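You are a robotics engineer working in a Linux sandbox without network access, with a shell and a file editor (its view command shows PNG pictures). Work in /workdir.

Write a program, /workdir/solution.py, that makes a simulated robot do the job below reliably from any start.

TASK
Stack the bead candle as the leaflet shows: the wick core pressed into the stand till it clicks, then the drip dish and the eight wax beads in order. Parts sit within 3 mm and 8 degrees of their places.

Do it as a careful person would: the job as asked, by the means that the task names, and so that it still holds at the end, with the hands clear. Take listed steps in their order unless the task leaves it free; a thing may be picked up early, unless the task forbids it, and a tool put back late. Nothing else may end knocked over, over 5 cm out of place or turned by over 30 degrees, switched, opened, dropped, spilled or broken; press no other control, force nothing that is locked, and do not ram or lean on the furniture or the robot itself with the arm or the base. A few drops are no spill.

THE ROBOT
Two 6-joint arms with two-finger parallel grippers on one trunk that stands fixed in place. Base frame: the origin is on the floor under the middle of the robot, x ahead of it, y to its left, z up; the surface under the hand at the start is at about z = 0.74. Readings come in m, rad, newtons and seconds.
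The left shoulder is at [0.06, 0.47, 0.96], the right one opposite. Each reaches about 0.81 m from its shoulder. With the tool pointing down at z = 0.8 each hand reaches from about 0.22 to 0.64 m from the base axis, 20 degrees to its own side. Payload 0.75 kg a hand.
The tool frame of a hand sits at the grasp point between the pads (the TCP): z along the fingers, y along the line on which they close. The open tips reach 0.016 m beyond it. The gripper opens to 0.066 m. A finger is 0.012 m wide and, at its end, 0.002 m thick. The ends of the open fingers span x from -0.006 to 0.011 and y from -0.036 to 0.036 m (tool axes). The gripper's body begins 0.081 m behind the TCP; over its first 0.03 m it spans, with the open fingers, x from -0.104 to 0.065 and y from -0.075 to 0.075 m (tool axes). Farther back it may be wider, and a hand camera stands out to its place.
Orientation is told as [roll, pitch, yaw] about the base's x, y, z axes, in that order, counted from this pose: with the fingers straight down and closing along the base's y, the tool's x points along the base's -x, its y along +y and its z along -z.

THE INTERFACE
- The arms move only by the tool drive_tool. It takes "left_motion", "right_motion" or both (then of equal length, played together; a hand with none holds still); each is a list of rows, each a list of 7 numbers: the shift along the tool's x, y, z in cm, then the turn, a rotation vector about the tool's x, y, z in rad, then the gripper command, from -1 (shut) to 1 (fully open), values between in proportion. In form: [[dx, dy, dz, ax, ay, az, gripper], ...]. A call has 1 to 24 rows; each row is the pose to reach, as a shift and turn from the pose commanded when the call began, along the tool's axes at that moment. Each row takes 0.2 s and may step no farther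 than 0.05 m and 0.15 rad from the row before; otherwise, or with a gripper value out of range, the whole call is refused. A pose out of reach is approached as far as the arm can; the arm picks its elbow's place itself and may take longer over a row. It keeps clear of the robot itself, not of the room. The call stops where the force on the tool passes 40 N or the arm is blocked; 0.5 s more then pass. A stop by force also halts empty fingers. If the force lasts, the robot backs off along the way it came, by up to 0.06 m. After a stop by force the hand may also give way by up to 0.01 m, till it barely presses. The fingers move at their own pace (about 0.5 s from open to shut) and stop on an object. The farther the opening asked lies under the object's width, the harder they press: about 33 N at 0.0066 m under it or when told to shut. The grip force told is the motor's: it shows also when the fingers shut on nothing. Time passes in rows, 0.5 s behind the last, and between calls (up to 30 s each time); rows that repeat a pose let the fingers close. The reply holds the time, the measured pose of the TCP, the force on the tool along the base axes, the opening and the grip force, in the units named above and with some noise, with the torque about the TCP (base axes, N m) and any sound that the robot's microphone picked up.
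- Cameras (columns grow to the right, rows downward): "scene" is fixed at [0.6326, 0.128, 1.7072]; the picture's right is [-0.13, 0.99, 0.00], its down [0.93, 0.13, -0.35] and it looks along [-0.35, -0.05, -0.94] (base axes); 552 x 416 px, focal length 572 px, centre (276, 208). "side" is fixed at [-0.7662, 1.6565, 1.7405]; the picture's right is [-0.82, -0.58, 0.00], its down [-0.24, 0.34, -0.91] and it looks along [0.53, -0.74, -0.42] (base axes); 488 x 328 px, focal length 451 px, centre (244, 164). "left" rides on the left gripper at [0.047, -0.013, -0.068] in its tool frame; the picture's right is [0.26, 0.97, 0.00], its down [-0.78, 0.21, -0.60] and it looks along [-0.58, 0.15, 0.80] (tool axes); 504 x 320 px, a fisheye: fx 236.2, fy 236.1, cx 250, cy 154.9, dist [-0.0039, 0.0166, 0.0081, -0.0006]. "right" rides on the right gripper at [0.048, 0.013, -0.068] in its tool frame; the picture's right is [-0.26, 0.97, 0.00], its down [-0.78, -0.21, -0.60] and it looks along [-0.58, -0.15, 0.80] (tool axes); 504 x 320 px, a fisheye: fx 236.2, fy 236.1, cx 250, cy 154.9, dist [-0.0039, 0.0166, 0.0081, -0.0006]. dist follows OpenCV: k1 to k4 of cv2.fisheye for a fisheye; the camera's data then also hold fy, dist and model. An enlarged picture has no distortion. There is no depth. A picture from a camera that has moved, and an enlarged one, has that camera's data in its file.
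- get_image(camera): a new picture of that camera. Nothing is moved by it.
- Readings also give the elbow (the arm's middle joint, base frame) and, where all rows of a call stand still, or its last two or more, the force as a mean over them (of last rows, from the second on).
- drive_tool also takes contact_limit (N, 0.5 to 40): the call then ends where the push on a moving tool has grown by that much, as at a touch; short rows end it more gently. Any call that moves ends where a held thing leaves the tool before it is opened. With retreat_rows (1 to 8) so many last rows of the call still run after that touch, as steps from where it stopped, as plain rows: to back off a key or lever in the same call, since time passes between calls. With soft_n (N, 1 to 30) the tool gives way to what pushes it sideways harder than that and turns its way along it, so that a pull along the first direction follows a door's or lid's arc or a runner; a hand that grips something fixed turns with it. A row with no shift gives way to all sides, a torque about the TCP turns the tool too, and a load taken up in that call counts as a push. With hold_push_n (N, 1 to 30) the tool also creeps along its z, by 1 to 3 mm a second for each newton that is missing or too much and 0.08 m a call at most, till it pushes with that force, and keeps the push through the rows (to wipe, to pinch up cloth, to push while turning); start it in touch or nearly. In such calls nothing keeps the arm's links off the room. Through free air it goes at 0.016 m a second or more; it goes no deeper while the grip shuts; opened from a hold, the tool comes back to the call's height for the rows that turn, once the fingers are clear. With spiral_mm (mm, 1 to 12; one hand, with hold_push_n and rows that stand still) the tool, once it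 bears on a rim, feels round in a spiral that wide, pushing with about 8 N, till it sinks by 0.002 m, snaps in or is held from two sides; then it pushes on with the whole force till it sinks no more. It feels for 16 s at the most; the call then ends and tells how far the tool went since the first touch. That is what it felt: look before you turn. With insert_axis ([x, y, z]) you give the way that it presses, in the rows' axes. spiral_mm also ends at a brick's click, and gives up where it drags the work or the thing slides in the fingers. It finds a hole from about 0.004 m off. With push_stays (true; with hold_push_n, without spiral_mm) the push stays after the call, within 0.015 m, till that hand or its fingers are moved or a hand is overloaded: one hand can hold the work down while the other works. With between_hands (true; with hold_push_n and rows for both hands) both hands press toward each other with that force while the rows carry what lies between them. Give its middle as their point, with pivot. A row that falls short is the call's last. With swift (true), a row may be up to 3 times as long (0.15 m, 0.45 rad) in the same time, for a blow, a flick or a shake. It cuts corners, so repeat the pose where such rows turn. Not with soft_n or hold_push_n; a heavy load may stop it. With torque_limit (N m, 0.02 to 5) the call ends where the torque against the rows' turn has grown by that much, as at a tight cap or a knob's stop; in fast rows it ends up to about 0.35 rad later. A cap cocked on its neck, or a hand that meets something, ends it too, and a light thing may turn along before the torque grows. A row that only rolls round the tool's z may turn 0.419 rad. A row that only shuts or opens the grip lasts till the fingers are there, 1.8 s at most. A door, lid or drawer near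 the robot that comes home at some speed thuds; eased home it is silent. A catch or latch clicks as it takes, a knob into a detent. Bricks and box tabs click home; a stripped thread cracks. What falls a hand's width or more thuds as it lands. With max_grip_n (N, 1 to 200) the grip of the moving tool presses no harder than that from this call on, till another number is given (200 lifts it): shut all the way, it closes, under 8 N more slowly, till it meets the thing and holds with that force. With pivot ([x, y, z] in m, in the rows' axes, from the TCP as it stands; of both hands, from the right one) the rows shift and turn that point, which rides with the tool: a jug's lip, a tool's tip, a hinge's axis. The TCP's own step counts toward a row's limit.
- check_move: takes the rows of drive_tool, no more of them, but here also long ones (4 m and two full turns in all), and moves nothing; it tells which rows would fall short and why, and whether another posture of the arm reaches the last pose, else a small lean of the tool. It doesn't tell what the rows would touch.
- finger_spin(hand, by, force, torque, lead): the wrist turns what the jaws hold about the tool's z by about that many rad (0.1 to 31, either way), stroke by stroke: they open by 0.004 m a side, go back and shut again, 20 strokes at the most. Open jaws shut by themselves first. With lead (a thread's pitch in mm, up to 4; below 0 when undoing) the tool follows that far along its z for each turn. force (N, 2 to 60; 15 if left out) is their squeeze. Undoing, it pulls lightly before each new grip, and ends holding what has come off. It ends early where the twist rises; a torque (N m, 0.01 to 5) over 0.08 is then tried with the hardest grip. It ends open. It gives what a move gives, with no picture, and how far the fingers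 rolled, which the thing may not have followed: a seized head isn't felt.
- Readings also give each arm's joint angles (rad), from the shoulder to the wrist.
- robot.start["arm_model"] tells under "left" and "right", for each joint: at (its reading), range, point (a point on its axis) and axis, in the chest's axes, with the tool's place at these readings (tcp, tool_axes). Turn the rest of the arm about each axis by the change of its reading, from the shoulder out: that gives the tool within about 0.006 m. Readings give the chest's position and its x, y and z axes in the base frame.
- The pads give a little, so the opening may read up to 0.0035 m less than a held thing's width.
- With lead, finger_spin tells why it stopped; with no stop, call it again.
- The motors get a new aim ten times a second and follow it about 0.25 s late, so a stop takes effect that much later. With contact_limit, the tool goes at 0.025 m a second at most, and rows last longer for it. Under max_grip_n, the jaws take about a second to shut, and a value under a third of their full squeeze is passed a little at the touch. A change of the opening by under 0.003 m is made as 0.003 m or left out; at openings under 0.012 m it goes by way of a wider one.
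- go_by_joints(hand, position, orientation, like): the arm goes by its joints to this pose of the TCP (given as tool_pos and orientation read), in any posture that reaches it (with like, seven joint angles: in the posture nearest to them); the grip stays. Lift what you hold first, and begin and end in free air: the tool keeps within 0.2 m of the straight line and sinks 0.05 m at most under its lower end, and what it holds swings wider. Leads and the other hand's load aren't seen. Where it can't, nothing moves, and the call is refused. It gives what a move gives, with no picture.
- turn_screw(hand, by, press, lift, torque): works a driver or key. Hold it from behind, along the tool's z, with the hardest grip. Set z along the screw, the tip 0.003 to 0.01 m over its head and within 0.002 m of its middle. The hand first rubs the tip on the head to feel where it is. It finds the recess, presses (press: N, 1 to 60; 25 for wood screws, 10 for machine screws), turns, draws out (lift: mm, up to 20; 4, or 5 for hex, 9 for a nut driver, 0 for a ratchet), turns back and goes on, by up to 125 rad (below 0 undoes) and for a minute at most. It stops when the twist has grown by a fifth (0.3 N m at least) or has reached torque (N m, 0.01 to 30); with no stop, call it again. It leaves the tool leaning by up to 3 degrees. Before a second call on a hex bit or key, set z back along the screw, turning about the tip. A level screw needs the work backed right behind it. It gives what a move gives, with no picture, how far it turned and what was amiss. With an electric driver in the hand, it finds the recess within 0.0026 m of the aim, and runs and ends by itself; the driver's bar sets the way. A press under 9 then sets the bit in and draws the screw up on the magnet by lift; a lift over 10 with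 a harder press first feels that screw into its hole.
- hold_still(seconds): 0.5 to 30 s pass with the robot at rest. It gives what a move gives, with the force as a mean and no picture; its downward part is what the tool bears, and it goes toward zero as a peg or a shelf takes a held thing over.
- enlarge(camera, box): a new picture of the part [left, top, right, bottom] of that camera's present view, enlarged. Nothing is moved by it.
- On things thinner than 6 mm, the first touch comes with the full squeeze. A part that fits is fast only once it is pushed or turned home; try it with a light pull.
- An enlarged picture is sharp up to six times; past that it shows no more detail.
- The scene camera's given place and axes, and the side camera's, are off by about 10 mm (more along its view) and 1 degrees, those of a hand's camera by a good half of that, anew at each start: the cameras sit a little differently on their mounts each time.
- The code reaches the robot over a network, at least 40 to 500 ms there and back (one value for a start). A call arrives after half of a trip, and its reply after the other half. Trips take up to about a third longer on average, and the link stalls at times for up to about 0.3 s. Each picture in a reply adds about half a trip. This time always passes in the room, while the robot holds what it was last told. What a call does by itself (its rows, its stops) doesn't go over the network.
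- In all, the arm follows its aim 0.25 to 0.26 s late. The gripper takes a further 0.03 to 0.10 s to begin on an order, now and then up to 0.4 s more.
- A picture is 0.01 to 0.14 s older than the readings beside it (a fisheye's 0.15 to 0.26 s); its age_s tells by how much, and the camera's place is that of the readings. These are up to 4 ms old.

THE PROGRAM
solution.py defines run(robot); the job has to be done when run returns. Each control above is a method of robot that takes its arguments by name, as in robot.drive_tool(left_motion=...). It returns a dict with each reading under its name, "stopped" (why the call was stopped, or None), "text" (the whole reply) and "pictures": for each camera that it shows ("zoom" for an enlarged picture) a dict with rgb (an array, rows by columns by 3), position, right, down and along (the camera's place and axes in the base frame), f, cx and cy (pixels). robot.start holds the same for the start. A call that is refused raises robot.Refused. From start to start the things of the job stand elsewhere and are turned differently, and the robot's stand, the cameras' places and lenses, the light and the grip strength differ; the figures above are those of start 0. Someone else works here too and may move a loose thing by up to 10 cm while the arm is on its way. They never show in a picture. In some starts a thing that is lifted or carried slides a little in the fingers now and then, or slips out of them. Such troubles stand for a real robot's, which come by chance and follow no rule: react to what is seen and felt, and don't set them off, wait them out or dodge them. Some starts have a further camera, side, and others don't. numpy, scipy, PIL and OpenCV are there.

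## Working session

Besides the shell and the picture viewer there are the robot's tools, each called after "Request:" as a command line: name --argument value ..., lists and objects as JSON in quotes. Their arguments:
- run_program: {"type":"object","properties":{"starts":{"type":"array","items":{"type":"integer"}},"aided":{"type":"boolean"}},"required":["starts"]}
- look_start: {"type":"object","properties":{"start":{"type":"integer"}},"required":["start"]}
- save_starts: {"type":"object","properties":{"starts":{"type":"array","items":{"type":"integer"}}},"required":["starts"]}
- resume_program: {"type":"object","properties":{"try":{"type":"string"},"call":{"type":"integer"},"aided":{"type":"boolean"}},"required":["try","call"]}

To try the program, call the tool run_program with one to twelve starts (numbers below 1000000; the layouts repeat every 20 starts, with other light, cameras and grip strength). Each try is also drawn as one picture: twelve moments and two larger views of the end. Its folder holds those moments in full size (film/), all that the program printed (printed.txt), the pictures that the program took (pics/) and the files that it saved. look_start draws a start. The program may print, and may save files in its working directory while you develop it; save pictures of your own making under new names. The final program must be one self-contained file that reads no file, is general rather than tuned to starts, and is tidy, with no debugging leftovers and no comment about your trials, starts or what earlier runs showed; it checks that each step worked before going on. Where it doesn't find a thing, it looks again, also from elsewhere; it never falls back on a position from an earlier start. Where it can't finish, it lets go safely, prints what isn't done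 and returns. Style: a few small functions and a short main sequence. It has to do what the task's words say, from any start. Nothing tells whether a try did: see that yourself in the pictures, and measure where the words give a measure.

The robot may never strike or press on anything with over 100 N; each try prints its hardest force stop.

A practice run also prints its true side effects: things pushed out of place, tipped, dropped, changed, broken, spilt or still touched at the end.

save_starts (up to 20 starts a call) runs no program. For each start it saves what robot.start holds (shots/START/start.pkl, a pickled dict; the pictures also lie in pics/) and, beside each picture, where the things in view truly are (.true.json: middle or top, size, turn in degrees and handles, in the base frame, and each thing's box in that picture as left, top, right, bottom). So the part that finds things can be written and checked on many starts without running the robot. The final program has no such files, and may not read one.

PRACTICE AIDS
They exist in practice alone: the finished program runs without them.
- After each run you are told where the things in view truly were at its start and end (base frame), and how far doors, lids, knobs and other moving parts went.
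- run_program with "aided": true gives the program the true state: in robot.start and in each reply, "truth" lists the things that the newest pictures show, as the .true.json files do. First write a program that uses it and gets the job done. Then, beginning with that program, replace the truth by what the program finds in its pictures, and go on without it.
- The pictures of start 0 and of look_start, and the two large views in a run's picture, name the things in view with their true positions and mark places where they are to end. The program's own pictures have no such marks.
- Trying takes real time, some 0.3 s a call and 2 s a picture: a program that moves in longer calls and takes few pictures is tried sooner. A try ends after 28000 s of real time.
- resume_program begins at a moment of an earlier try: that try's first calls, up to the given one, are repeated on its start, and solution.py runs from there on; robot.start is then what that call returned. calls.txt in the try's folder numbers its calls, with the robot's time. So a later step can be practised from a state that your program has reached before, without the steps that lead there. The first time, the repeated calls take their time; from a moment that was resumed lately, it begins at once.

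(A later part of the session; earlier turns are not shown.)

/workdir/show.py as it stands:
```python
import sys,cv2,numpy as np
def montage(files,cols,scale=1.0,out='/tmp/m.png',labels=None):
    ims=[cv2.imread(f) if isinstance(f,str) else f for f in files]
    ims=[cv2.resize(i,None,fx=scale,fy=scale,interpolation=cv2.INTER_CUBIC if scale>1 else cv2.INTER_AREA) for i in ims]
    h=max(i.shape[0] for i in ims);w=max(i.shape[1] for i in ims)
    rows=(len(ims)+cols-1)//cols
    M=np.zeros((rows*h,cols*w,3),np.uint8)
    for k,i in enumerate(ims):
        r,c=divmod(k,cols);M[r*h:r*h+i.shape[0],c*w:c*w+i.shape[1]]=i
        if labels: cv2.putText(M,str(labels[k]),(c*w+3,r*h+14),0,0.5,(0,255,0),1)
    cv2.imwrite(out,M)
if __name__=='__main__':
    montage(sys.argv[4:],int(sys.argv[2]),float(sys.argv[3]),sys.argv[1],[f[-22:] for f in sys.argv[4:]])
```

View /tmp/m.png

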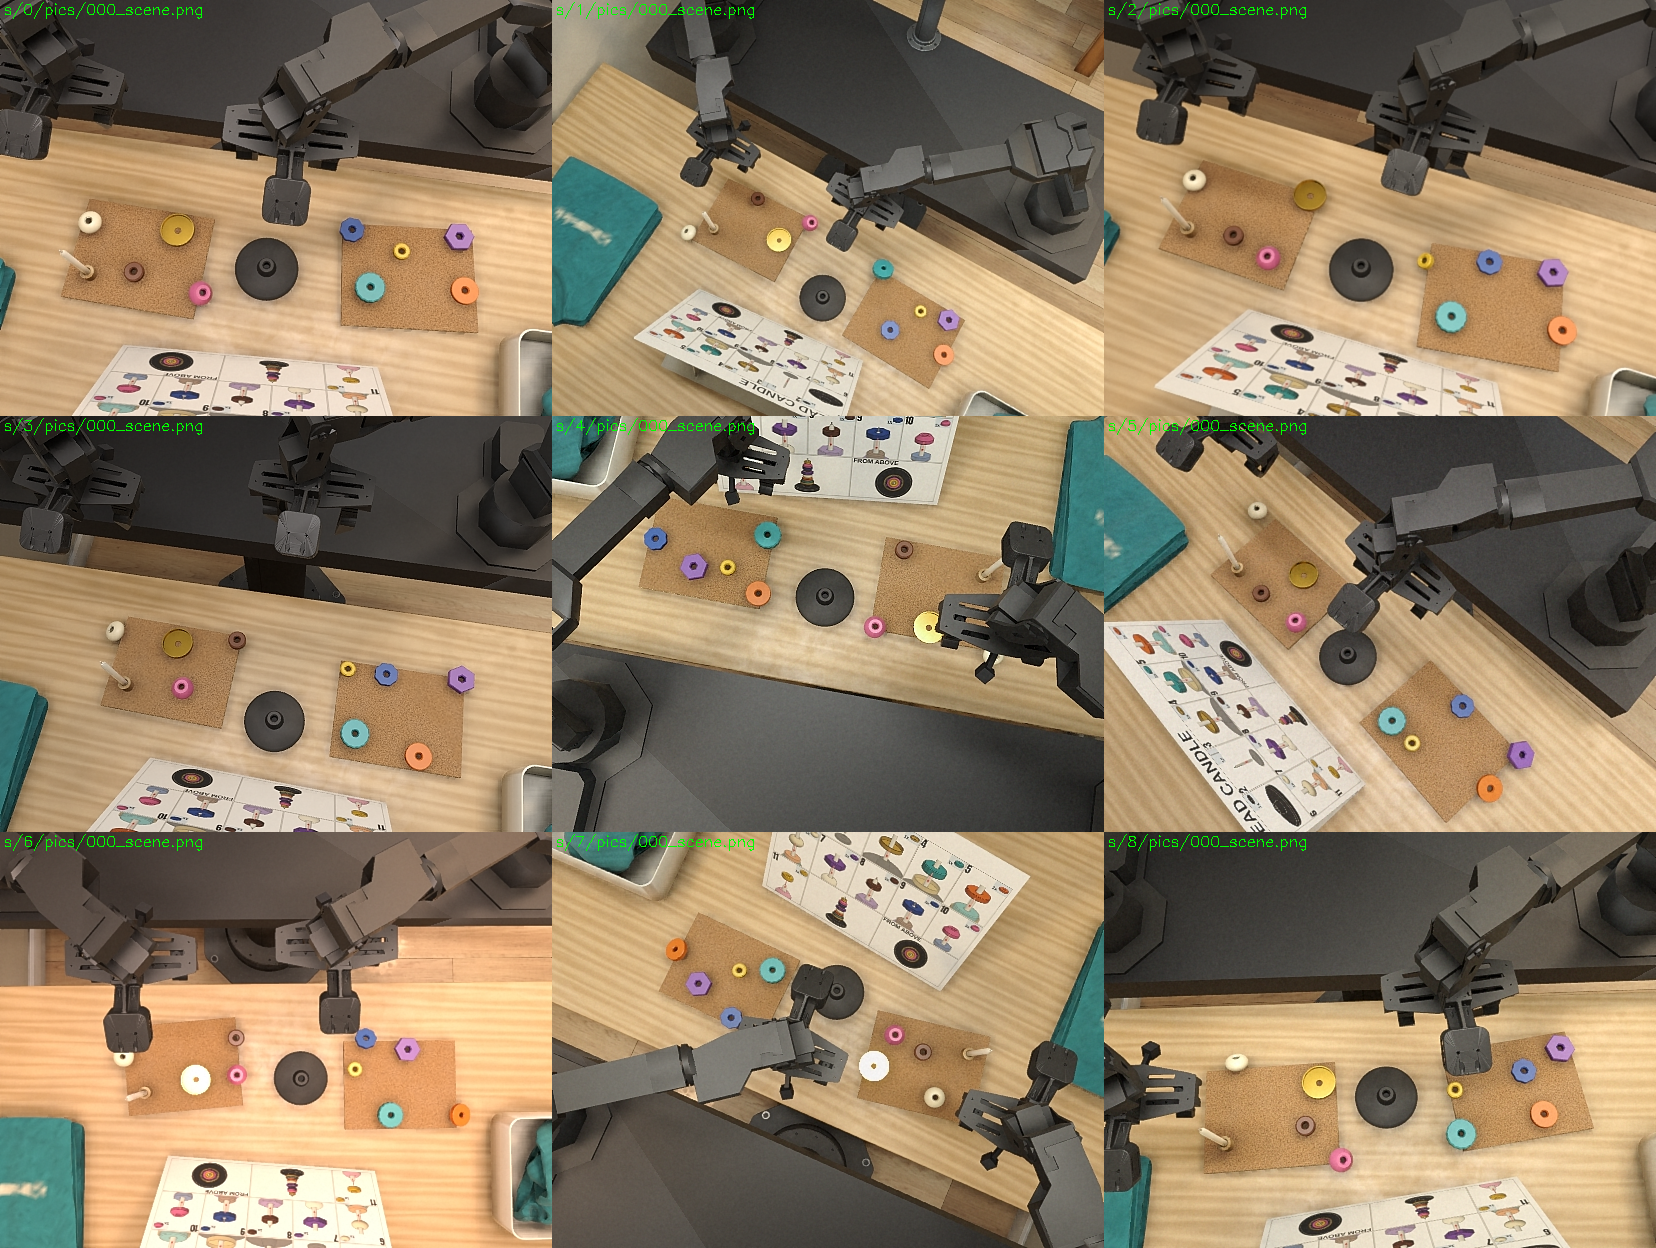

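View /tmp/m2.png

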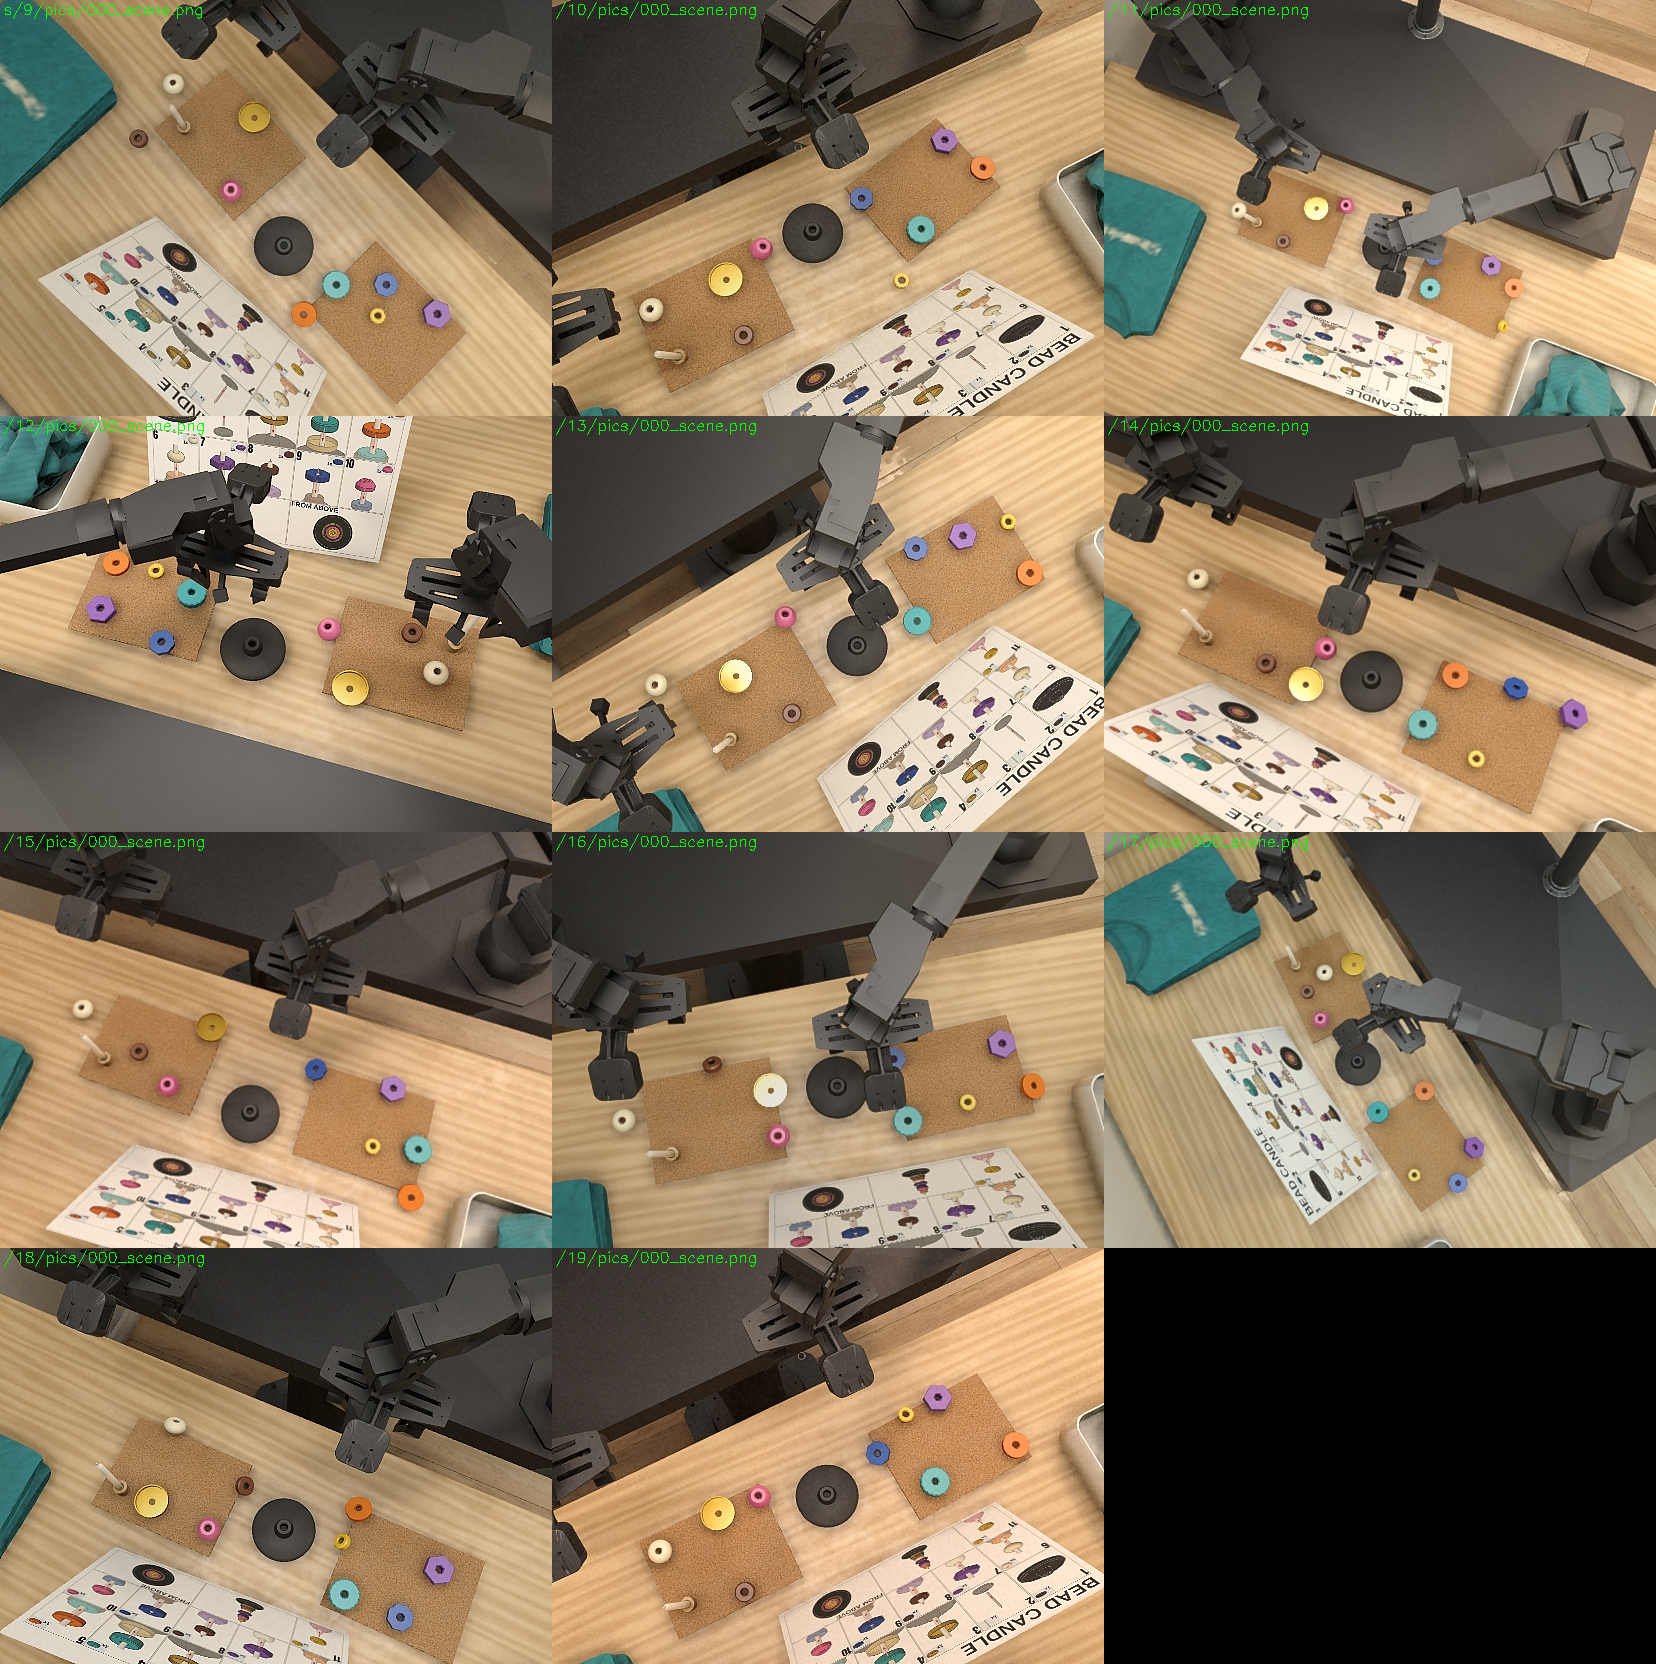

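```bash
cd /workdir; python3 - <<'E'
import json,pickle,numpy as np
A={}
for s in range(20):
    d={}
    for c in ['scene','left','right','side']:
        for t in json.load(open(f'shots/{s}/pics/000_{c}.true.json'))['things']: d[t['name']]=t
    for n,t in d.items(): A.setdefault(n,[]).append((s,t))
    st=pickle.load(open(f'shots/{s}/start.pkl','rb'))
    p=st['pictures']
    print(s,st['left_tool_pos'],st['right_tool_pos'],st['chest position'],p['scene']['position'],p['scene']['f'],p['side']['position'],p['left']['f'],p['left']['rgb'].shape, st['arm_model']['left']['point'][1])
for n,l in A.items():
    c=np.array([t['centre'] for s,t in l])
    print(n,len(l),c.min(0),c.max(0),set(tuple(t['size']) for s,t in l))
    print('    tilt',[t['tilt'] for s,t in l]); print('    foot',[t['foot_top_z'][0] for s,t in l])
E
cat > solution.py <<'E'
def run(robot):
    print(robot.start['text'])
    r=robot.enlarge(camera='side',box=[150,110,240,200]); print(r['text'], r.keys())
    r=robot.enlarge(camera='left',box=[80,150,320,320]);print({k:v for k,v in r['pictures']['zoom'].items() if k!='rgb'},r['pictures']['zoom']['rgb'].shape)
    r=robot.enlarge(camera='scene',box=[40,200,140,300])
    r=robot.enlarge(camera='scene',box=[220,220,320,320])
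    r=robot.enlarge(camera='scene',box=[330,200,490,320])
    r=robot.enlarge(camera='scene',box=[110,200,230,320])
    r=robot.drive_tool(left_motion=[[0,0,0,0,-0.1*k,0,1] for k in range(1,8)]); print(r['text'],r.keys(),list(r['pictures']))
    r=robot.enlarge(camera='left',box=[80,0,380,220])
    r=robot.enlarge(camera='left',box=[100,40,220,160])
    r=robot.enlarge(camera='left',box=[200,40,320,160])
E
```

```text
0 [0.3365, 0.1057, 1.0474] [0.3127, -0.1638, 1.0632] [-0.0001, 0.0, 0.96] [0.6326 0.128  1.7072] 571.5 [-0.7662  1.6565  1.7405] 236.2 (320, 504, 3) [0.06, 0.47, 0.0]
1 [0.3371, 0.1046, 0.976] [0.3697, -0.1924, 0.9771] [0.0, 0.0002, 0.9598] [0.6873 0.2153 2.0949] 571.5 [0.0531 0.8775 1.0915] 236.2 (320, 504, 3) [0.06, 0.47, 0.0]
2 [0.3411, 0.0881, 0.9822] [0.367, -0.1984, 1.0002] [-0.0001, 0.0001, 0.96] [0.717  0.1326 1.6915] 571.5 [-0.9364  2.1113  2.0047] 236.2 (320, 504, 3) [0.06, 0.47, 0.0]
3 [0.2687, 0.1059, 1.0731] [0.3047, -0.1788, 1.0732] [0.0001, -0.0001, 0.9599] [0.6554 0.1325 1.6906] 517.4 [-0.0791  1.0971  1.3367] 236.2 (320, 504, 3) [0.06, 0.47, 0.0]
4 [0.4519, 0.2767, 0.9823] [0.273, -0.0936, 1.062] [-0.0001, -0.0, 0.9599] [0.1525 0.0949 1.7477] 545.6 [0.7345 1.1885 1.2443] 236.2 (320, 504, 3) [0.06, 0.47, 0.0]
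5 [0.3501, 0.2278, 1.0206] [0.336, -0.1059, 1.0106] [-0.0001, -0.0, 0.96] [0.5781 0.4132 1.7171] 517.7 [0.1295 0.9832 1.0751] 236.2 (320, 504, 3) [0.06, 0.47, 0.0]
6 [0.2812, 0.0649, 1.0584] [0.3065, -0.1755, 1.0855] [-0.0002, -0.0001, 0.96] [ 0.4214 -0.0243  1.776 ] 497.1 [0.0884 0.8157 1.0823] 236.2 (320, 504, 3) [0.06, 0.47, 0.0]
7 [0.337, 0.1026, 0.9798] [0.3598, -0.2109, 1.003] [0.0, -0.0001, 0.9599] [0.3344 0.0445 1.7223] 490.9 [0.2456 1.2161 1.2502] 236.2 (320, 504, 3) [0.06, 0.47, 0.0]
8 [0.3406, 0.092, 1.0378] [0.4292, -0.2813, 0.9789] [-0.0, -0.0, 0.96] [0.5934 0.0069 1.6926] 551.7 [-0.0093 -0.0567  2.0247] 236.2 (320, 504, 3) [0.06, 0.47, 0.0]
9 [0.2825, 0.0592, 1.0528] [0.3189, -0.1509, 1.053] [0.0, 0.0, 0.9601] [0.5255 0.0987 1.7425] 552.4 [0.0391 0.7175 1.2178] 236.2 (320, 504, 3) [0.06, 0.47, 0.0]
10 [0.2837, 0.0517, 1.0632] [0.4011, -0.2947, 1.0354] [0.0001, -0.0001, 0.9602] [ 0.5626 -0.0658  1.7002] 534.1 [-0.2126 -0.5305  1.1718] 236.2 (320, 504, 3) [0.06, 0.47, 0.0]
11 [0.3266, 0.1348, 1.0074] [0.2624, -0.1212, 1.0801] [-0.0, 0.0, 0.96] [0.4521 0.1239 2.1253] 571.5 [-0.0266  0.8358  1.2318] 236.2 (320, 504, 3) [0.06, 0.47, 0.0]
12 [0.3497, 0.0326, 0.9542] [0.3586, -0.2659, 0.9845] [-0.0001, 0.0001, 0.96] [ 0.0324 -0.1244  1.6663] 571.5 [0.4825 0.7613 1.0877] 236.2 (320, 504, 3) [0.06, 0.47, 0.0]
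13 [0.3408, 0.0883, 0.9837] [0.419, -0.2564, 1.0139] [-0.0001, 0.0001, 0.9597] [0.4671 0.0239 1.7697] 571.5 [0.0735 0.8541 1.0494] 236.2 (320, 504, 3) [0.06, 0.47, 0.0]
14 [0.3297, 0.1273, 1.0218] [0.3279, -0.1301, 1.0348] [-0.0002, 0.0001, 0.9599] [0.6201 0.2685 1.7139] 571.5 [-0.2583 -0.4592  1.1493] 236.2 (320, 504, 3) [0.06, 0.47, 0.0]
15 [0.3242, 0.1382, 0.9895] [0.3224, -0.1431, 1.0628] [-0.0001, 0.0, 0.96] [0.6533 0.191  1.7408] 540.5 [0.0608 0.8331 1.123 ] 236.2 (320, 504, 3) [0.06, 0.47, 0.0]
16 [0.3915, 0.1411, 0.9544] [0.3242, -0.1402, 1.031] [-0.0001, 0.0, 0.96] [0.5399 0.0516 1.7729] 571.5 [0.0168 0.86   1.0867] 236.2 (320, 504, 3) [0.06, 0.47, 0.0]
17 [0.3283, 0.1303, 1.0329] [0.3715, -0.1898, 1.0105] [-0.0001, -0.0001, 0.96] [0.4695 0.3306 2.0776] 571.5 [-0.606   1.2347  1.5448] 236.2 (320, 504, 3) [0.06, 0.47, 0.0]
18 [0.3195, 0.1509, 1.0312] [0.3081, -0.1731, 1.0679] [-0.0001, 0.0003, 0.9602] [0.6132 0.142  1.6707] 543.4 [-0.1052 -0.4892  1.1873] 236.2 (320, 504, 3) [0.06, 0.47, 0.0]
19 [0.2783, 0.0761, 1.0565] [0.3335, -0.2513, 1.0699] [0.0001, -0.0, 0.9597] [ 0.5612 -0.0262  1.7294] 571.5 [0.1844 0.8538 1.078 ] 236.2 (320, 504, 3) [0.06, 0.47, 0.0]
iron candle stand 20 [0.336 0.006 0.757] [0.495 0.174 0.757] {(0.11, 0.11, 0.034)}
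    tilt [0, 0, 0, 0, 0, 0, 0, 0, 0, 0, 0, 0, 0, 0, 0, 0, 0, 0, 0, 0]
    foot [0.74, 0.74, 0.74, 0.74, 0.74, 0.74, 0.74, 0.74, 0.74, 0.74, 0.74, 0.74, 0.74, 0.74, 0.74, 0.74, 0.74, 0.74, 0.74, 0.74]
drip dish 20 [ 0.305 -0.166  0.753] [0.495 0.038 0.754] {(0.058, 0.058, 0.011)}
    tilt [0, 0, 0, 0, 0, 0, 0, 0, 0, 0, 0, 0, 0, 0, 15, 0, 0, 0, 0, 0]
    foot [0.749, 0.749, 0.749, 0.749, 0.749, 0.749, 0.749, 0.749, 0.749, 0.749, 0.749, 0.749, 0.749, 0.749, 0.739, 0.749, 0.749, 0.749, 0.749, 0.749]
fluted wax bead 20 [0.365 0.135 0.754] [0.555 0.405 0.757] {(0.051, 0.051, 0.016)}
    tilt [0, 21, 0, 0, 0, 0, 0, 0, 0, 0, 0, 0, 0, 18, 0, 0, 0, 17, 0, 0]
    foot [0.749, 0.737, 0.749, 0.749, 0.749, 0.749, 0.749, 0.749, 0.749, 0.749, 0.749, 0.749, 0.749, 0.737, 0.749, 0.749, 0.749, 0.739, 0.749, 0.749]
flat wax bead 20 [0.315 0.19  0.752] [0.558 0.522 0.754] {(0.046, 0.046, 0.01)}
    tilt [0, 0, 0, 0, 0, 18, 21, 23, 0, 18, 0, 0, 0, 0, 0, 19, 19, 0, 22, 0]
    foot [0.749, 0.749, 0.749, 0.749, 0.749, 0.737, 0.738, 0.736, 0.749, 0.739, 0.749, 0.749, 0.749, 0.749, 0.749, 0.738, 0.737, 0.749, 0.74, 0.749]
round wax bead 20 [ 0.297 -0.302  0.751] [ 0.522 -0.116  0.76 ] {(0.038, 0.04, 0.022)}
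    tilt [0, 27, 0, 29, 32, 0, 0, 0, 40, 0, 0, 13, 0, 0, 0, 0, 0, 0, 41, 0]
    foot [0.749, 0.734, 0.749, 0.735, 0.732, 0.74, 0.749, 0.749, 0.732, 0.74, 0.749, 0.737, 0.749, 0.74, 0.74, 0.74, 0.74, 0.749, 0.735, 0.749]
six-sided wax bead 20 [0.284 0.268 0.753] [0.423 0.526 0.756] {(0.045, 0.052, 0.014)}
    tilt [0, 0, 0, 0, 0, 19, 0, 0, 0, 0, 0, 0, 0, 0, 18, 0, 0, 23, 0, 0]
    foot [0.749, 0.749, 0.749, 0.749, 0.749, 0.739, 0.749, 0.749, 0.749, 0.749, 0.749, 0.749, 0.749, 0.749, 0.736, 0.749, 0.749, 0.739, 0.749, 0.749]
drum wax bead 20 [ 0.349 -0.255  0.747] [ 0.539 -0.007  0.756] {(0.034, 0.034, 0.014)}
    tilt [0, 0, 0, 0, 0, 0, 0, 0, 0, 0, 0, 0, 0, 0, 0, 0, 38, 0, 40, 0]
    foot [0.749, 0.749, 0.749, 0.749, 0.749, 0.749, 0.749, 0.749, 0.749, 0.74, 0.749, 0.749, 0.749, 0.749, 0.749, 0.749, 0.736, 0.749, 0.736, 0.749]
flower wax bead 20 [0.303 0.141 0.752] [0.501 0.472 0.754] {(0.044, 0.044, 0.01)}
    tilt [0, 0, 0, 0, 0, 0, 22, 0, 0, 0, 0, 0, 0, 0, 24, 23, 0, 0, 0, 23]
    foot [0.749, 0.749, 0.749, 0.749, 0.749, 0.749, 0.739, 0.749, 0.749, 0.749, 0.749, 0.749, 0.749, 0.749, 0.737, 0.736, 0.749, 0.749, 0.749, 0.737]
cone wax bead 20 [ 0.273 -0.122  0.754] [0.498 0.053 0.758] {(0.04, 0.04, 0.018)}
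    tilt [26, 20, 0, 0, 0, 0, 0, 0, 24, 0, 20, 0, 16, 21, 19, 0, 0, 0, 0, 0]
    foot [0.738, 0.737, 0.749, 0.749, 0.749, 0.749, 0.749, 0.749, 0.737, 0.749, 0.739, 0.749, 0.738, 0.737, 0.738, 0.749, 0.749, 0.749, 0.749, 0.749]
small wax bead 20 [0.34  0.134 0.746] [0.505 0.432 0.755] {(0.028, 0.028, 0.012)}
    tilt [0, 0, 38, 0, 0, 0, 0, 0, 0, 0, 0, 48, 0, 0, 0, 0, 0, 0, 43, 0]
    foot [0.749, 0.749, 0.736, 0.749, 0.749, 0.749, 0.749, 0.749, 0.749, 0.749, 0.74, 0.735, 0.749, 0.749, 0.749, 0.749, 0.749, 0.749, 0.738, 0.749]
wick core 20 [ 0.39  -0.315  0.825] [ 0.503 -0.11   0.825] {(0.01, 0.01, 0.152)}
    tilt [0, 0, 0, 0, 0, 0, 0, 0, 0, 0, 0, 0, 0, 0, 0, 0, 0, 0, 0, 0]
    foot [0.749, 0.749, 0.749, 0.749, 0.749, 0.749, 0.749, 0.749, 0.749, 0.749, 0.749, 0.749, 0.749, 0.749, 0.749, 0.749, 0.749, 0.749, 0.749, 0.749]
core board 20 [ 0.345 -0.239  0.755] [ 0.452 -0.035  0.755] {(0.23, 0.18, 0.031)}
    tilt [0, 0, 0, 0, 0, 0, 0, 0, 0, 0, 0, 0, 0, 0, 0, 0, 0, 0, 0, 0]
    foot [0.74, 0.74, 0.74, 0.74, 0.74, 0.74, 0.74, 0.74, 0.74, 0.74, 0.74, 0.74, 0.74, 0.74, 0.74, 0.74, 0.74, 0.74, 0.74, 0.74]
bead candle leaflet 17 [0.595 0.034 0.873] [0.693 0.164 0.873] {(0.42, 0.193, 0.265)}
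    tilt [0, 0, 0, 0, 0, 0, 0, 0, 0, 0, 0, 0, 0, 0, 0, 0, 0]
    foot [0.74, 0.74, 0.74, 0.74, 0.74, 0.74, 0.74, 0.74, 0.74, 0.74, 0.74, 0.74, 0.74, 0.74, 0.74, 0.74, 0.74]
bead board 20 [0.349 0.207 0.744] [0.495 0.399 0.744] {(0.23, 0.18, 0.009)}
    tilt [0, 0, 0, 0, 0, 0, 0, 0, 0, 0, 0, 0, 0, 0, 0, 0, 0, 0, 0, 0]
    foot [0.74, 0.74, 0.74, 0.74, 0.74, 0.74, 0.74, 0.74, 0.74, 0.74, 0.74, 0.74, 0.74, 0.74, 0.74, 0.74, 0.74, 0.74, 0.74, 0.74]
folded teal t-shirt 4 [ 0.646 -0.524  0.749] [ 0.696 -0.424  0.749] {(0.286, 0.372, 0.02)}
    tilt [0, 0, 0, 0]
    foot [0.736, 0.736, 0.736, 0.736]
```

Request:
run_program --starts '[0]' --aided true

```text
start 0: the program ran to its end; ended at 4 s after 10 calls; force stops 0; side effects: none; picture: runs/002_start0/film.png
truly, at the start (base frame, m): iron candle stand middle [0.401, 0.089, 0.757], turned -95.0 degrees; drip dish middle [0.356, -0.075, 0.754], turned 70.0 degrees; fluted wax bead middle [0.411, 0.268, 0.757], turned -165.0 degrees; flat wax bead middle [0.393, 0.428, 0.754], turned -132.0 degrees; round wax bead middle [0.366, -0.228, 0.76], turned -77.0 degrees; six-sided wax bead middle [0.299, 0.415, 0.756], turned 7.0 degrees; drum wax bead middle [0.441, -0.133, 0.756], turned 143.0 degrees; flower wax bead middle [0.312, 0.228, 0.754], turned -28.0 degrees; cone wax bead middle [0.46, -0.013, 0.756], turned 10.0 degrees; small wax bead middle [0.34, 0.317, 0.755], turned 44.0 degrees; wick core middle [0.454, -0.209, 0.825], turned 89.0 degrees; core board middle [0.411, -0.132, 0.755], turned -91.0 degrees; bead candle leaflet middle [0.646, 0.089, 0.873], turned -87.0 degrees; bead board middle [0.379, 0.333, 0.744], turned -85.0 degrees
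truly, at the end (base frame, m): iron candle stand middle [0.401, 0.089, 0.757], turned -95.0 degrees; drip dish middle [0.356, -0.075, 0.754], turned 70.0 degrees; fluted wax bead middle [0.411, 0.268, 0.757], turned -165.0 degrees; flat wax bead middle [0.393, 0.428, 0.754], turned -132.0 degrees; round wax bead middle [0.366, -0.228, 0.76], turned -77.0 degrees; six-sided wax bead middle [0.299, 0.415, 0.756], turned 7.0 degrees; drum wax bead middle [0.441, -0.133, 0.756], turned 143.0 degrees; flower wax bead middle [0.312, 0.228, 0.754], turned -28.0 degrees; cone wax bead middle [0.46, -0.013, 0.756], turned 10.0 degrees; small wax bead middle [0.34, 0.317, 0.755], turned 44.0 degrees; wick core middle [0.454, -0.209, 0.825], turned 89.0 degrees; core board middle [0.411, -0.132, 0.755], turned -91.0 degrees; bead board middle [0.379, 0.333, 0.744], turned -85.0 degrees; bead candle leaflet middle [0.646, 0.089, 0.873], turned -87.0 degrees
clock: 0.0
left_tool_pos: [0.3365, 0.1057, 1.0474]
left_orientation: [0.014, 0.012, -0.003]
left_contact_force: [0.6, 0.4, -0.7]
left_moment: [-0.02, 0.01, 0.01]
left_gripper_width: 0.066
left_grip_force: 0.1
left_joint angles: [0.922, 0.363, 0.0, 1.115, 0.002, 1.682, 0.916]
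left_elbow: [0.1579, 0.3409, 1.2189]
right_tool_pos: [0.3127, -0.1638, 1.0632]
right_orientation: [-0.012, 0.011, 0.003]
right_contact_force: [0.1, 1.7, -0.9]
right_moment: [0.02, 0.03, 0.03]
right_gripper_width: 0.066
right_grip_force: 0.0
right_joint angles: [0.881, 0.14, 0.0, 1.386, 0.0, 1.634, 0.876]
right_elbow: [0.1238, -0.392, 1.249]
chest position: [-0.0001, 0.0, 0.96]
chest axes: [[1.0, 0.0, 0.0], [0.0, 1.0, 0.0], [0.0, 0.0, 1.0]]
3.64 times; it has an f, cx and cy of its own dict_keys(['stopped', 'text', '3.64 times; it has an f, cx and cy of its own', 'truth', 'pictures'])
{'position': array([0.2897, 0.0914, 1.1149]), 'right': array([-0.2514,  0.9678,  0.0159]), 'down': array([0.7841, 0.194 , 0.5896]), 'along': array([ 0.5675,  0.1607, -0.8075]), 'f': 347.9, 'cx': 375.9, 'cy': 73.5, 'age_s': 0.248} (504, 504, 3)
clock: 3.4
left_tool_pos: [0.3369, 0.1037, 1.0422]
left_orientation: [0.028, -0.677, -0.016]
left_contact_force: [1.5, -4.2, -0.4]
left_moment: [0.05, 0.09, 0.04]
left_gripper_width: 0.066
left_grip_force: 0.0
left_joint angles: [1.182, 0.15, 0.0, 1.587, -0.674, 1.216, 1.354]
left_elbow: [0.099, 0.374, 1.248]
right_tool_pos: [0.3129, -0.1641, 1.0631]
right_orientation: [-0.014, 0.009, 0.003]
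right_contact_force: [0.1, 0.7, -0.4]
right_moment: [0.02, 0.01, 0.01]
right_gripper_width: 0.066
right_grip_force: 0.0
right_joint angles: [0.881, 0.14, 0.0, 1.386, -0.002, 1.634, 0.876]
right_elbow: [0.1238, -0.392, 1.249]
left joints allow a turn about the tool's z of: [4.363, -1.571]
chest position: [-0.0001, 0.0, 0.96]
chest axes: [[1.0, 0.0, 0.0], [0.0, 1.0, 0.0], [0.0, 0.0, 1.0]] dict_keys(['stopped', 'text', 'clock', 'left_tool_pos', 'left_orientation', 'left_contact_force', 'left_moment', 'left_gripper_width', 'left_grip_force', 'left_joint angles', 'left_elbow', 'right_tool_pos', 'right_orientation', 'right_contact_force', 'right_moment', 'right_gripper_width', 'right_grip_force', 'right_joint angles', 'right_elbow', "left joints allow a turn about the tool's z of", 'chest position', 'chest axes', 'truth', 'pictures']) []
```

```bash
cd /workdir; ls -R runs/002_start0; cat runs/002_start0/calls.txt; python3 show.py /tmp/m.png 3 1 runs/002_start0/pics/*zoom*.png
```

```text
runs/002_start0:
calls.txt
film
film.png
pics
printed.txt
solution.py

runs/002_start0/film:
00_0s.png
01_0s.png
02_0s.png
03_0s.png
04_0s.png
05_0s.png
06_4s.png
07_4s.png
08_4s.png
09_4s.png
10_4s.png
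11_4s.png

runs/002_start0/pics:
000_left.json
000_left.png
000_right.json
000_right.png
000_scene.json
000_scene.png
000_side.json
000_side.png
001_zoom.json
001_zoom.png
002_zoom.json
002_zoom.png
003_zoom.json
003_zoom.png
004_zoom.json
004_zoom.png
005_zoom.json
005_zoom.png
006_zoom.json
006_zoom.png
008_zoom.json
008_zoom.png
009_zoom.json
009_zoom.png
010_zoom.json
010_zoom.png
1 0.1 s enlarge
2 0.3 s enlarge
3 0.6 s enlarge
4 0.8 s enlarge
5 1.0 s enlarge
6 1.2 s enlarge
7 3.4 s drive_tool
8 3.5 s enlarge
9 3.8 s enlarge
10 4.0 s enlarge
```

View /tmp/m.png

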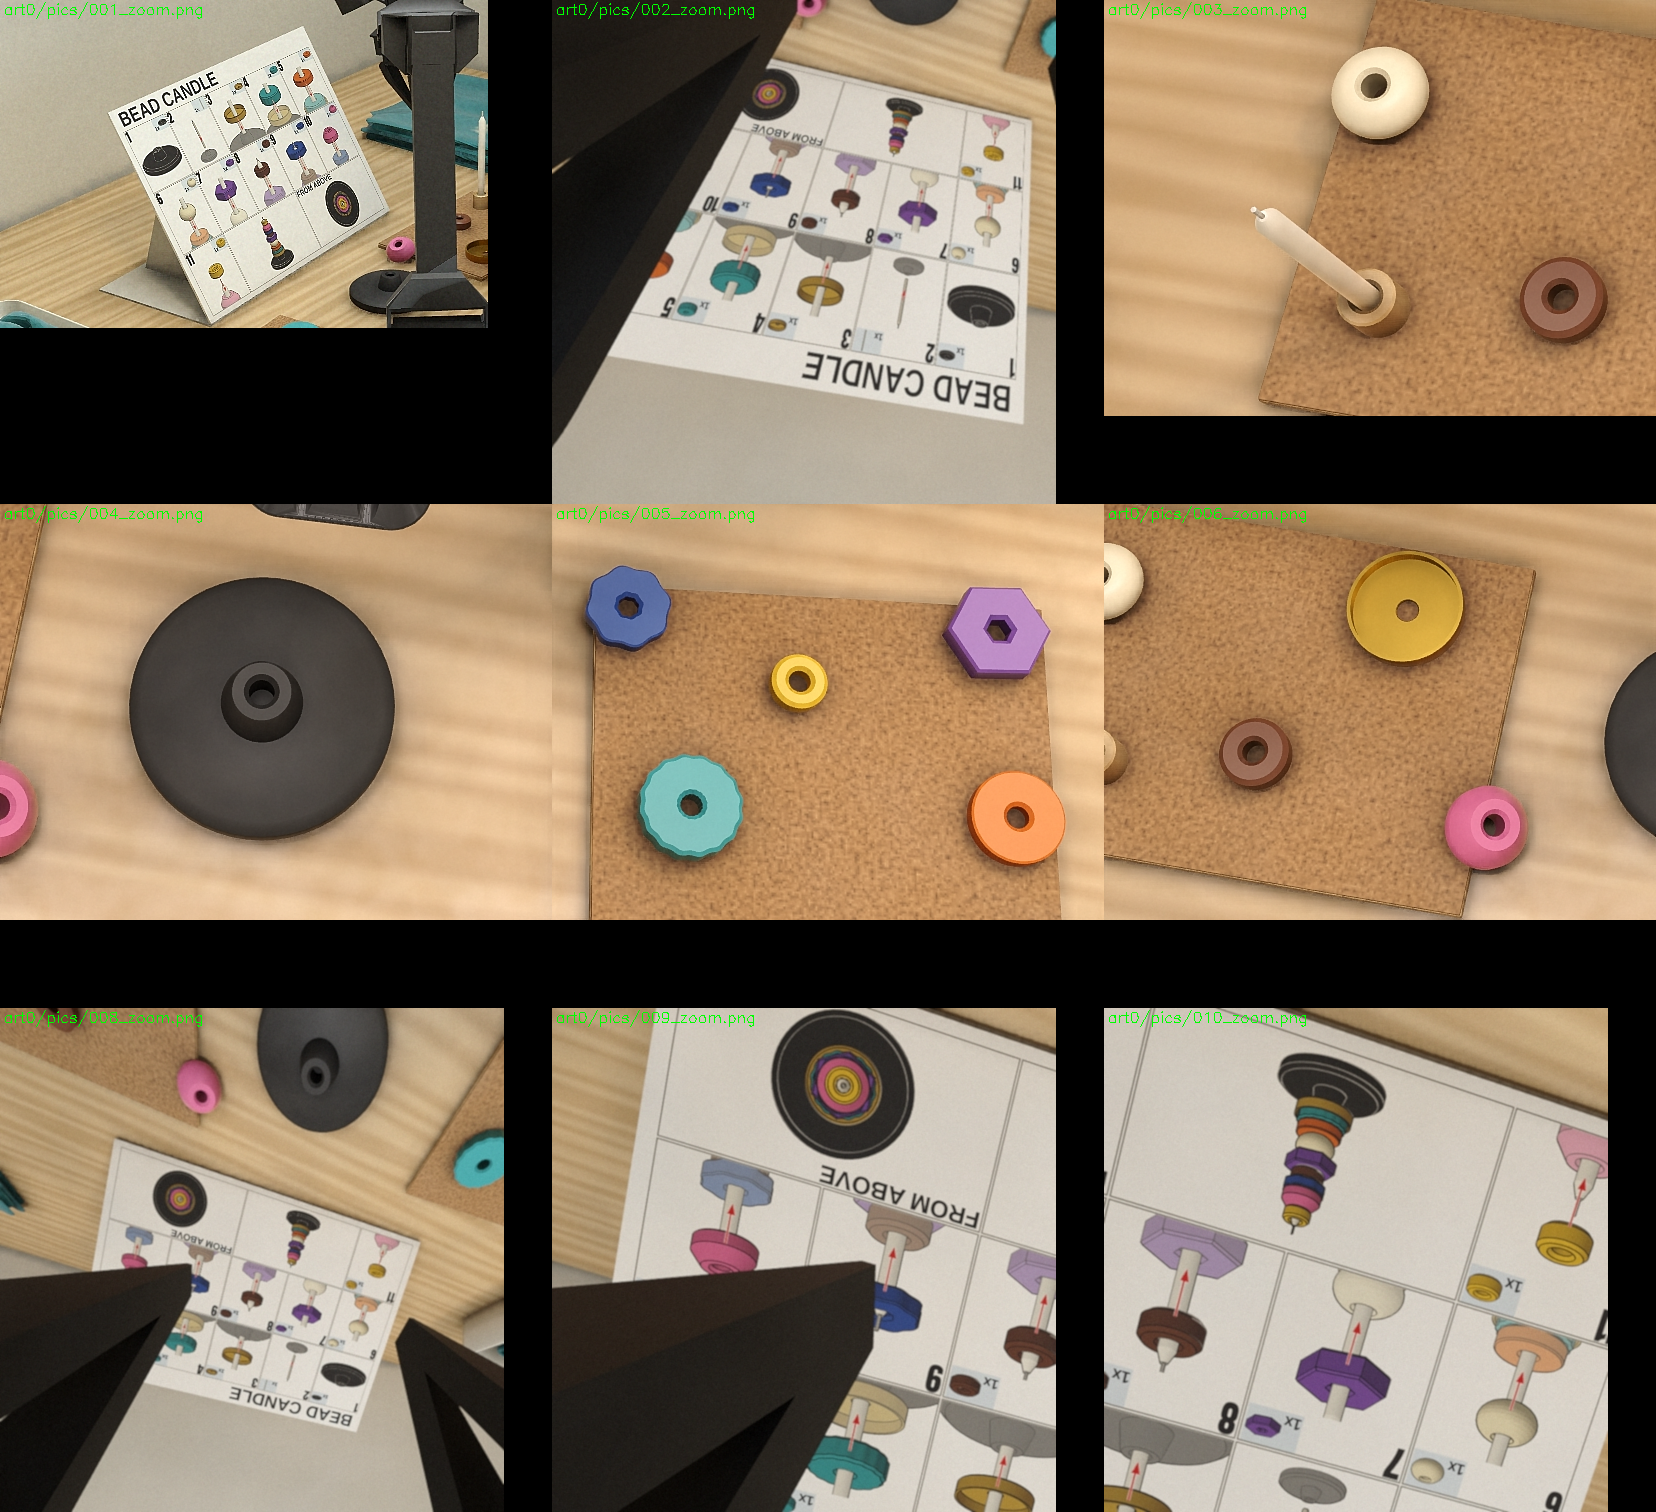

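View /workdir/runs/002_start0/film.png

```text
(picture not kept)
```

```bash
cd /workdir; mkdir -p dev; cat > dev/an0.py <<'E'
import json,pickle,numpy as np
from scipy.spatial.transform import Rotation as Ro
from scipy.optimize import least_squares
np.set_printoptions(precision=1,suppress=True,linewidth=200)
def proj(p,P,R,c):
    q=(P-c)@R
    if 'dist' in p:
        r=np.hypot(q[:,0],q[:,1]);th=np.arctan2(r,q[:,2]);k=p['dist']
        d=th*(1+k[0]*th**2+k[1]*th**4+k[2]*th**6+k[3]*th**8)
        return np.c_[p['cx']+p['f']*d*q[:,0]/r,p['cy']+p['fy']*d*q[:,1]/r]
    return np.c_[p['cx']+p['f']*q[:,0]/q[:,2],p['cy']+p['f']*q[:,1]/q[:,2]]
for s in range(20):
    st=pickle.load(open(f'shots/{s}/start.pkl','rb'))
    out=[]
    d={}
    for c in ['left','right','scene']:
        p=st['pictures'][c]
        T=json.load(open(f'shots/{s}/pics/000_{c}.true.json'))['things']
        for t in T:d[t['name']]=np.array(t['centre'])
        h,w=p['rgb'].shape[:2]
        T=[t for t in T if ('wax' in t['name'] or 'dish' in t['name']) and t['box'][0]>0 and t['box'][1]>0 and t['box'][2]<w and t['box'][3]<h]
        if len(T)<5: out.append(c+' -');continue
        P=np.array([t['centre'] for t in T]);b=np.array([t['box'] for t in T]);uv=(b[:,:2]+b[:,2:])/2
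        R=np.array([p['right'],p['down'],p['along']]).T
        f=lambda x:(proj(p,P,Ro.from_rotvec(x[:3]).as_matrix()@R,p['position']+x[3:])-uv).ravel()
        r=least_squares(f,np.zeros(6))
        out.append(f"{c} n{len(T)} rot{np.degrees(r.x[:3])} t{r.x[3:]*1000} rms{np.std(r.fun):.1f}")
    print(s,*out[:2])
    S=d['iron candle stand'][:2];C=d['wick core'][:2]
    print('     stand',np.round(S*1000),'dL %.3f dR %.3f'%(np.linalg.norm(S-[.06,.47]),np.linalg.norm(S-[.06,-.47])),'core dL %.3f dR %.3f'%(np.linalg.norm(C-[.06,.47]),np.linalg.norm(C-[.06,-.47])), 'leaf',(d.get('bead candle leaflet',np.zeros(3))[:2]-S)*1000)
E
python3 dev/an0.py; python3 show.py /tmp/m.png 3 1 shots/{1,4,5,6,9,10,12,14,18}/pics/000_side.png
```

```text
Traceback (most recent call last):
  File "/workdir/dev/an0.py", line 21, in <module>
    T=[t for t in T if ('wax' in t['name'] or 'dish' in t['name']) and t['box'][0]>0 and t['box'][1]>0 and t['box'][2]<w and t['box'][3]<h]
                                                                       ~^^^^^^^
KeyError: 'box'
```

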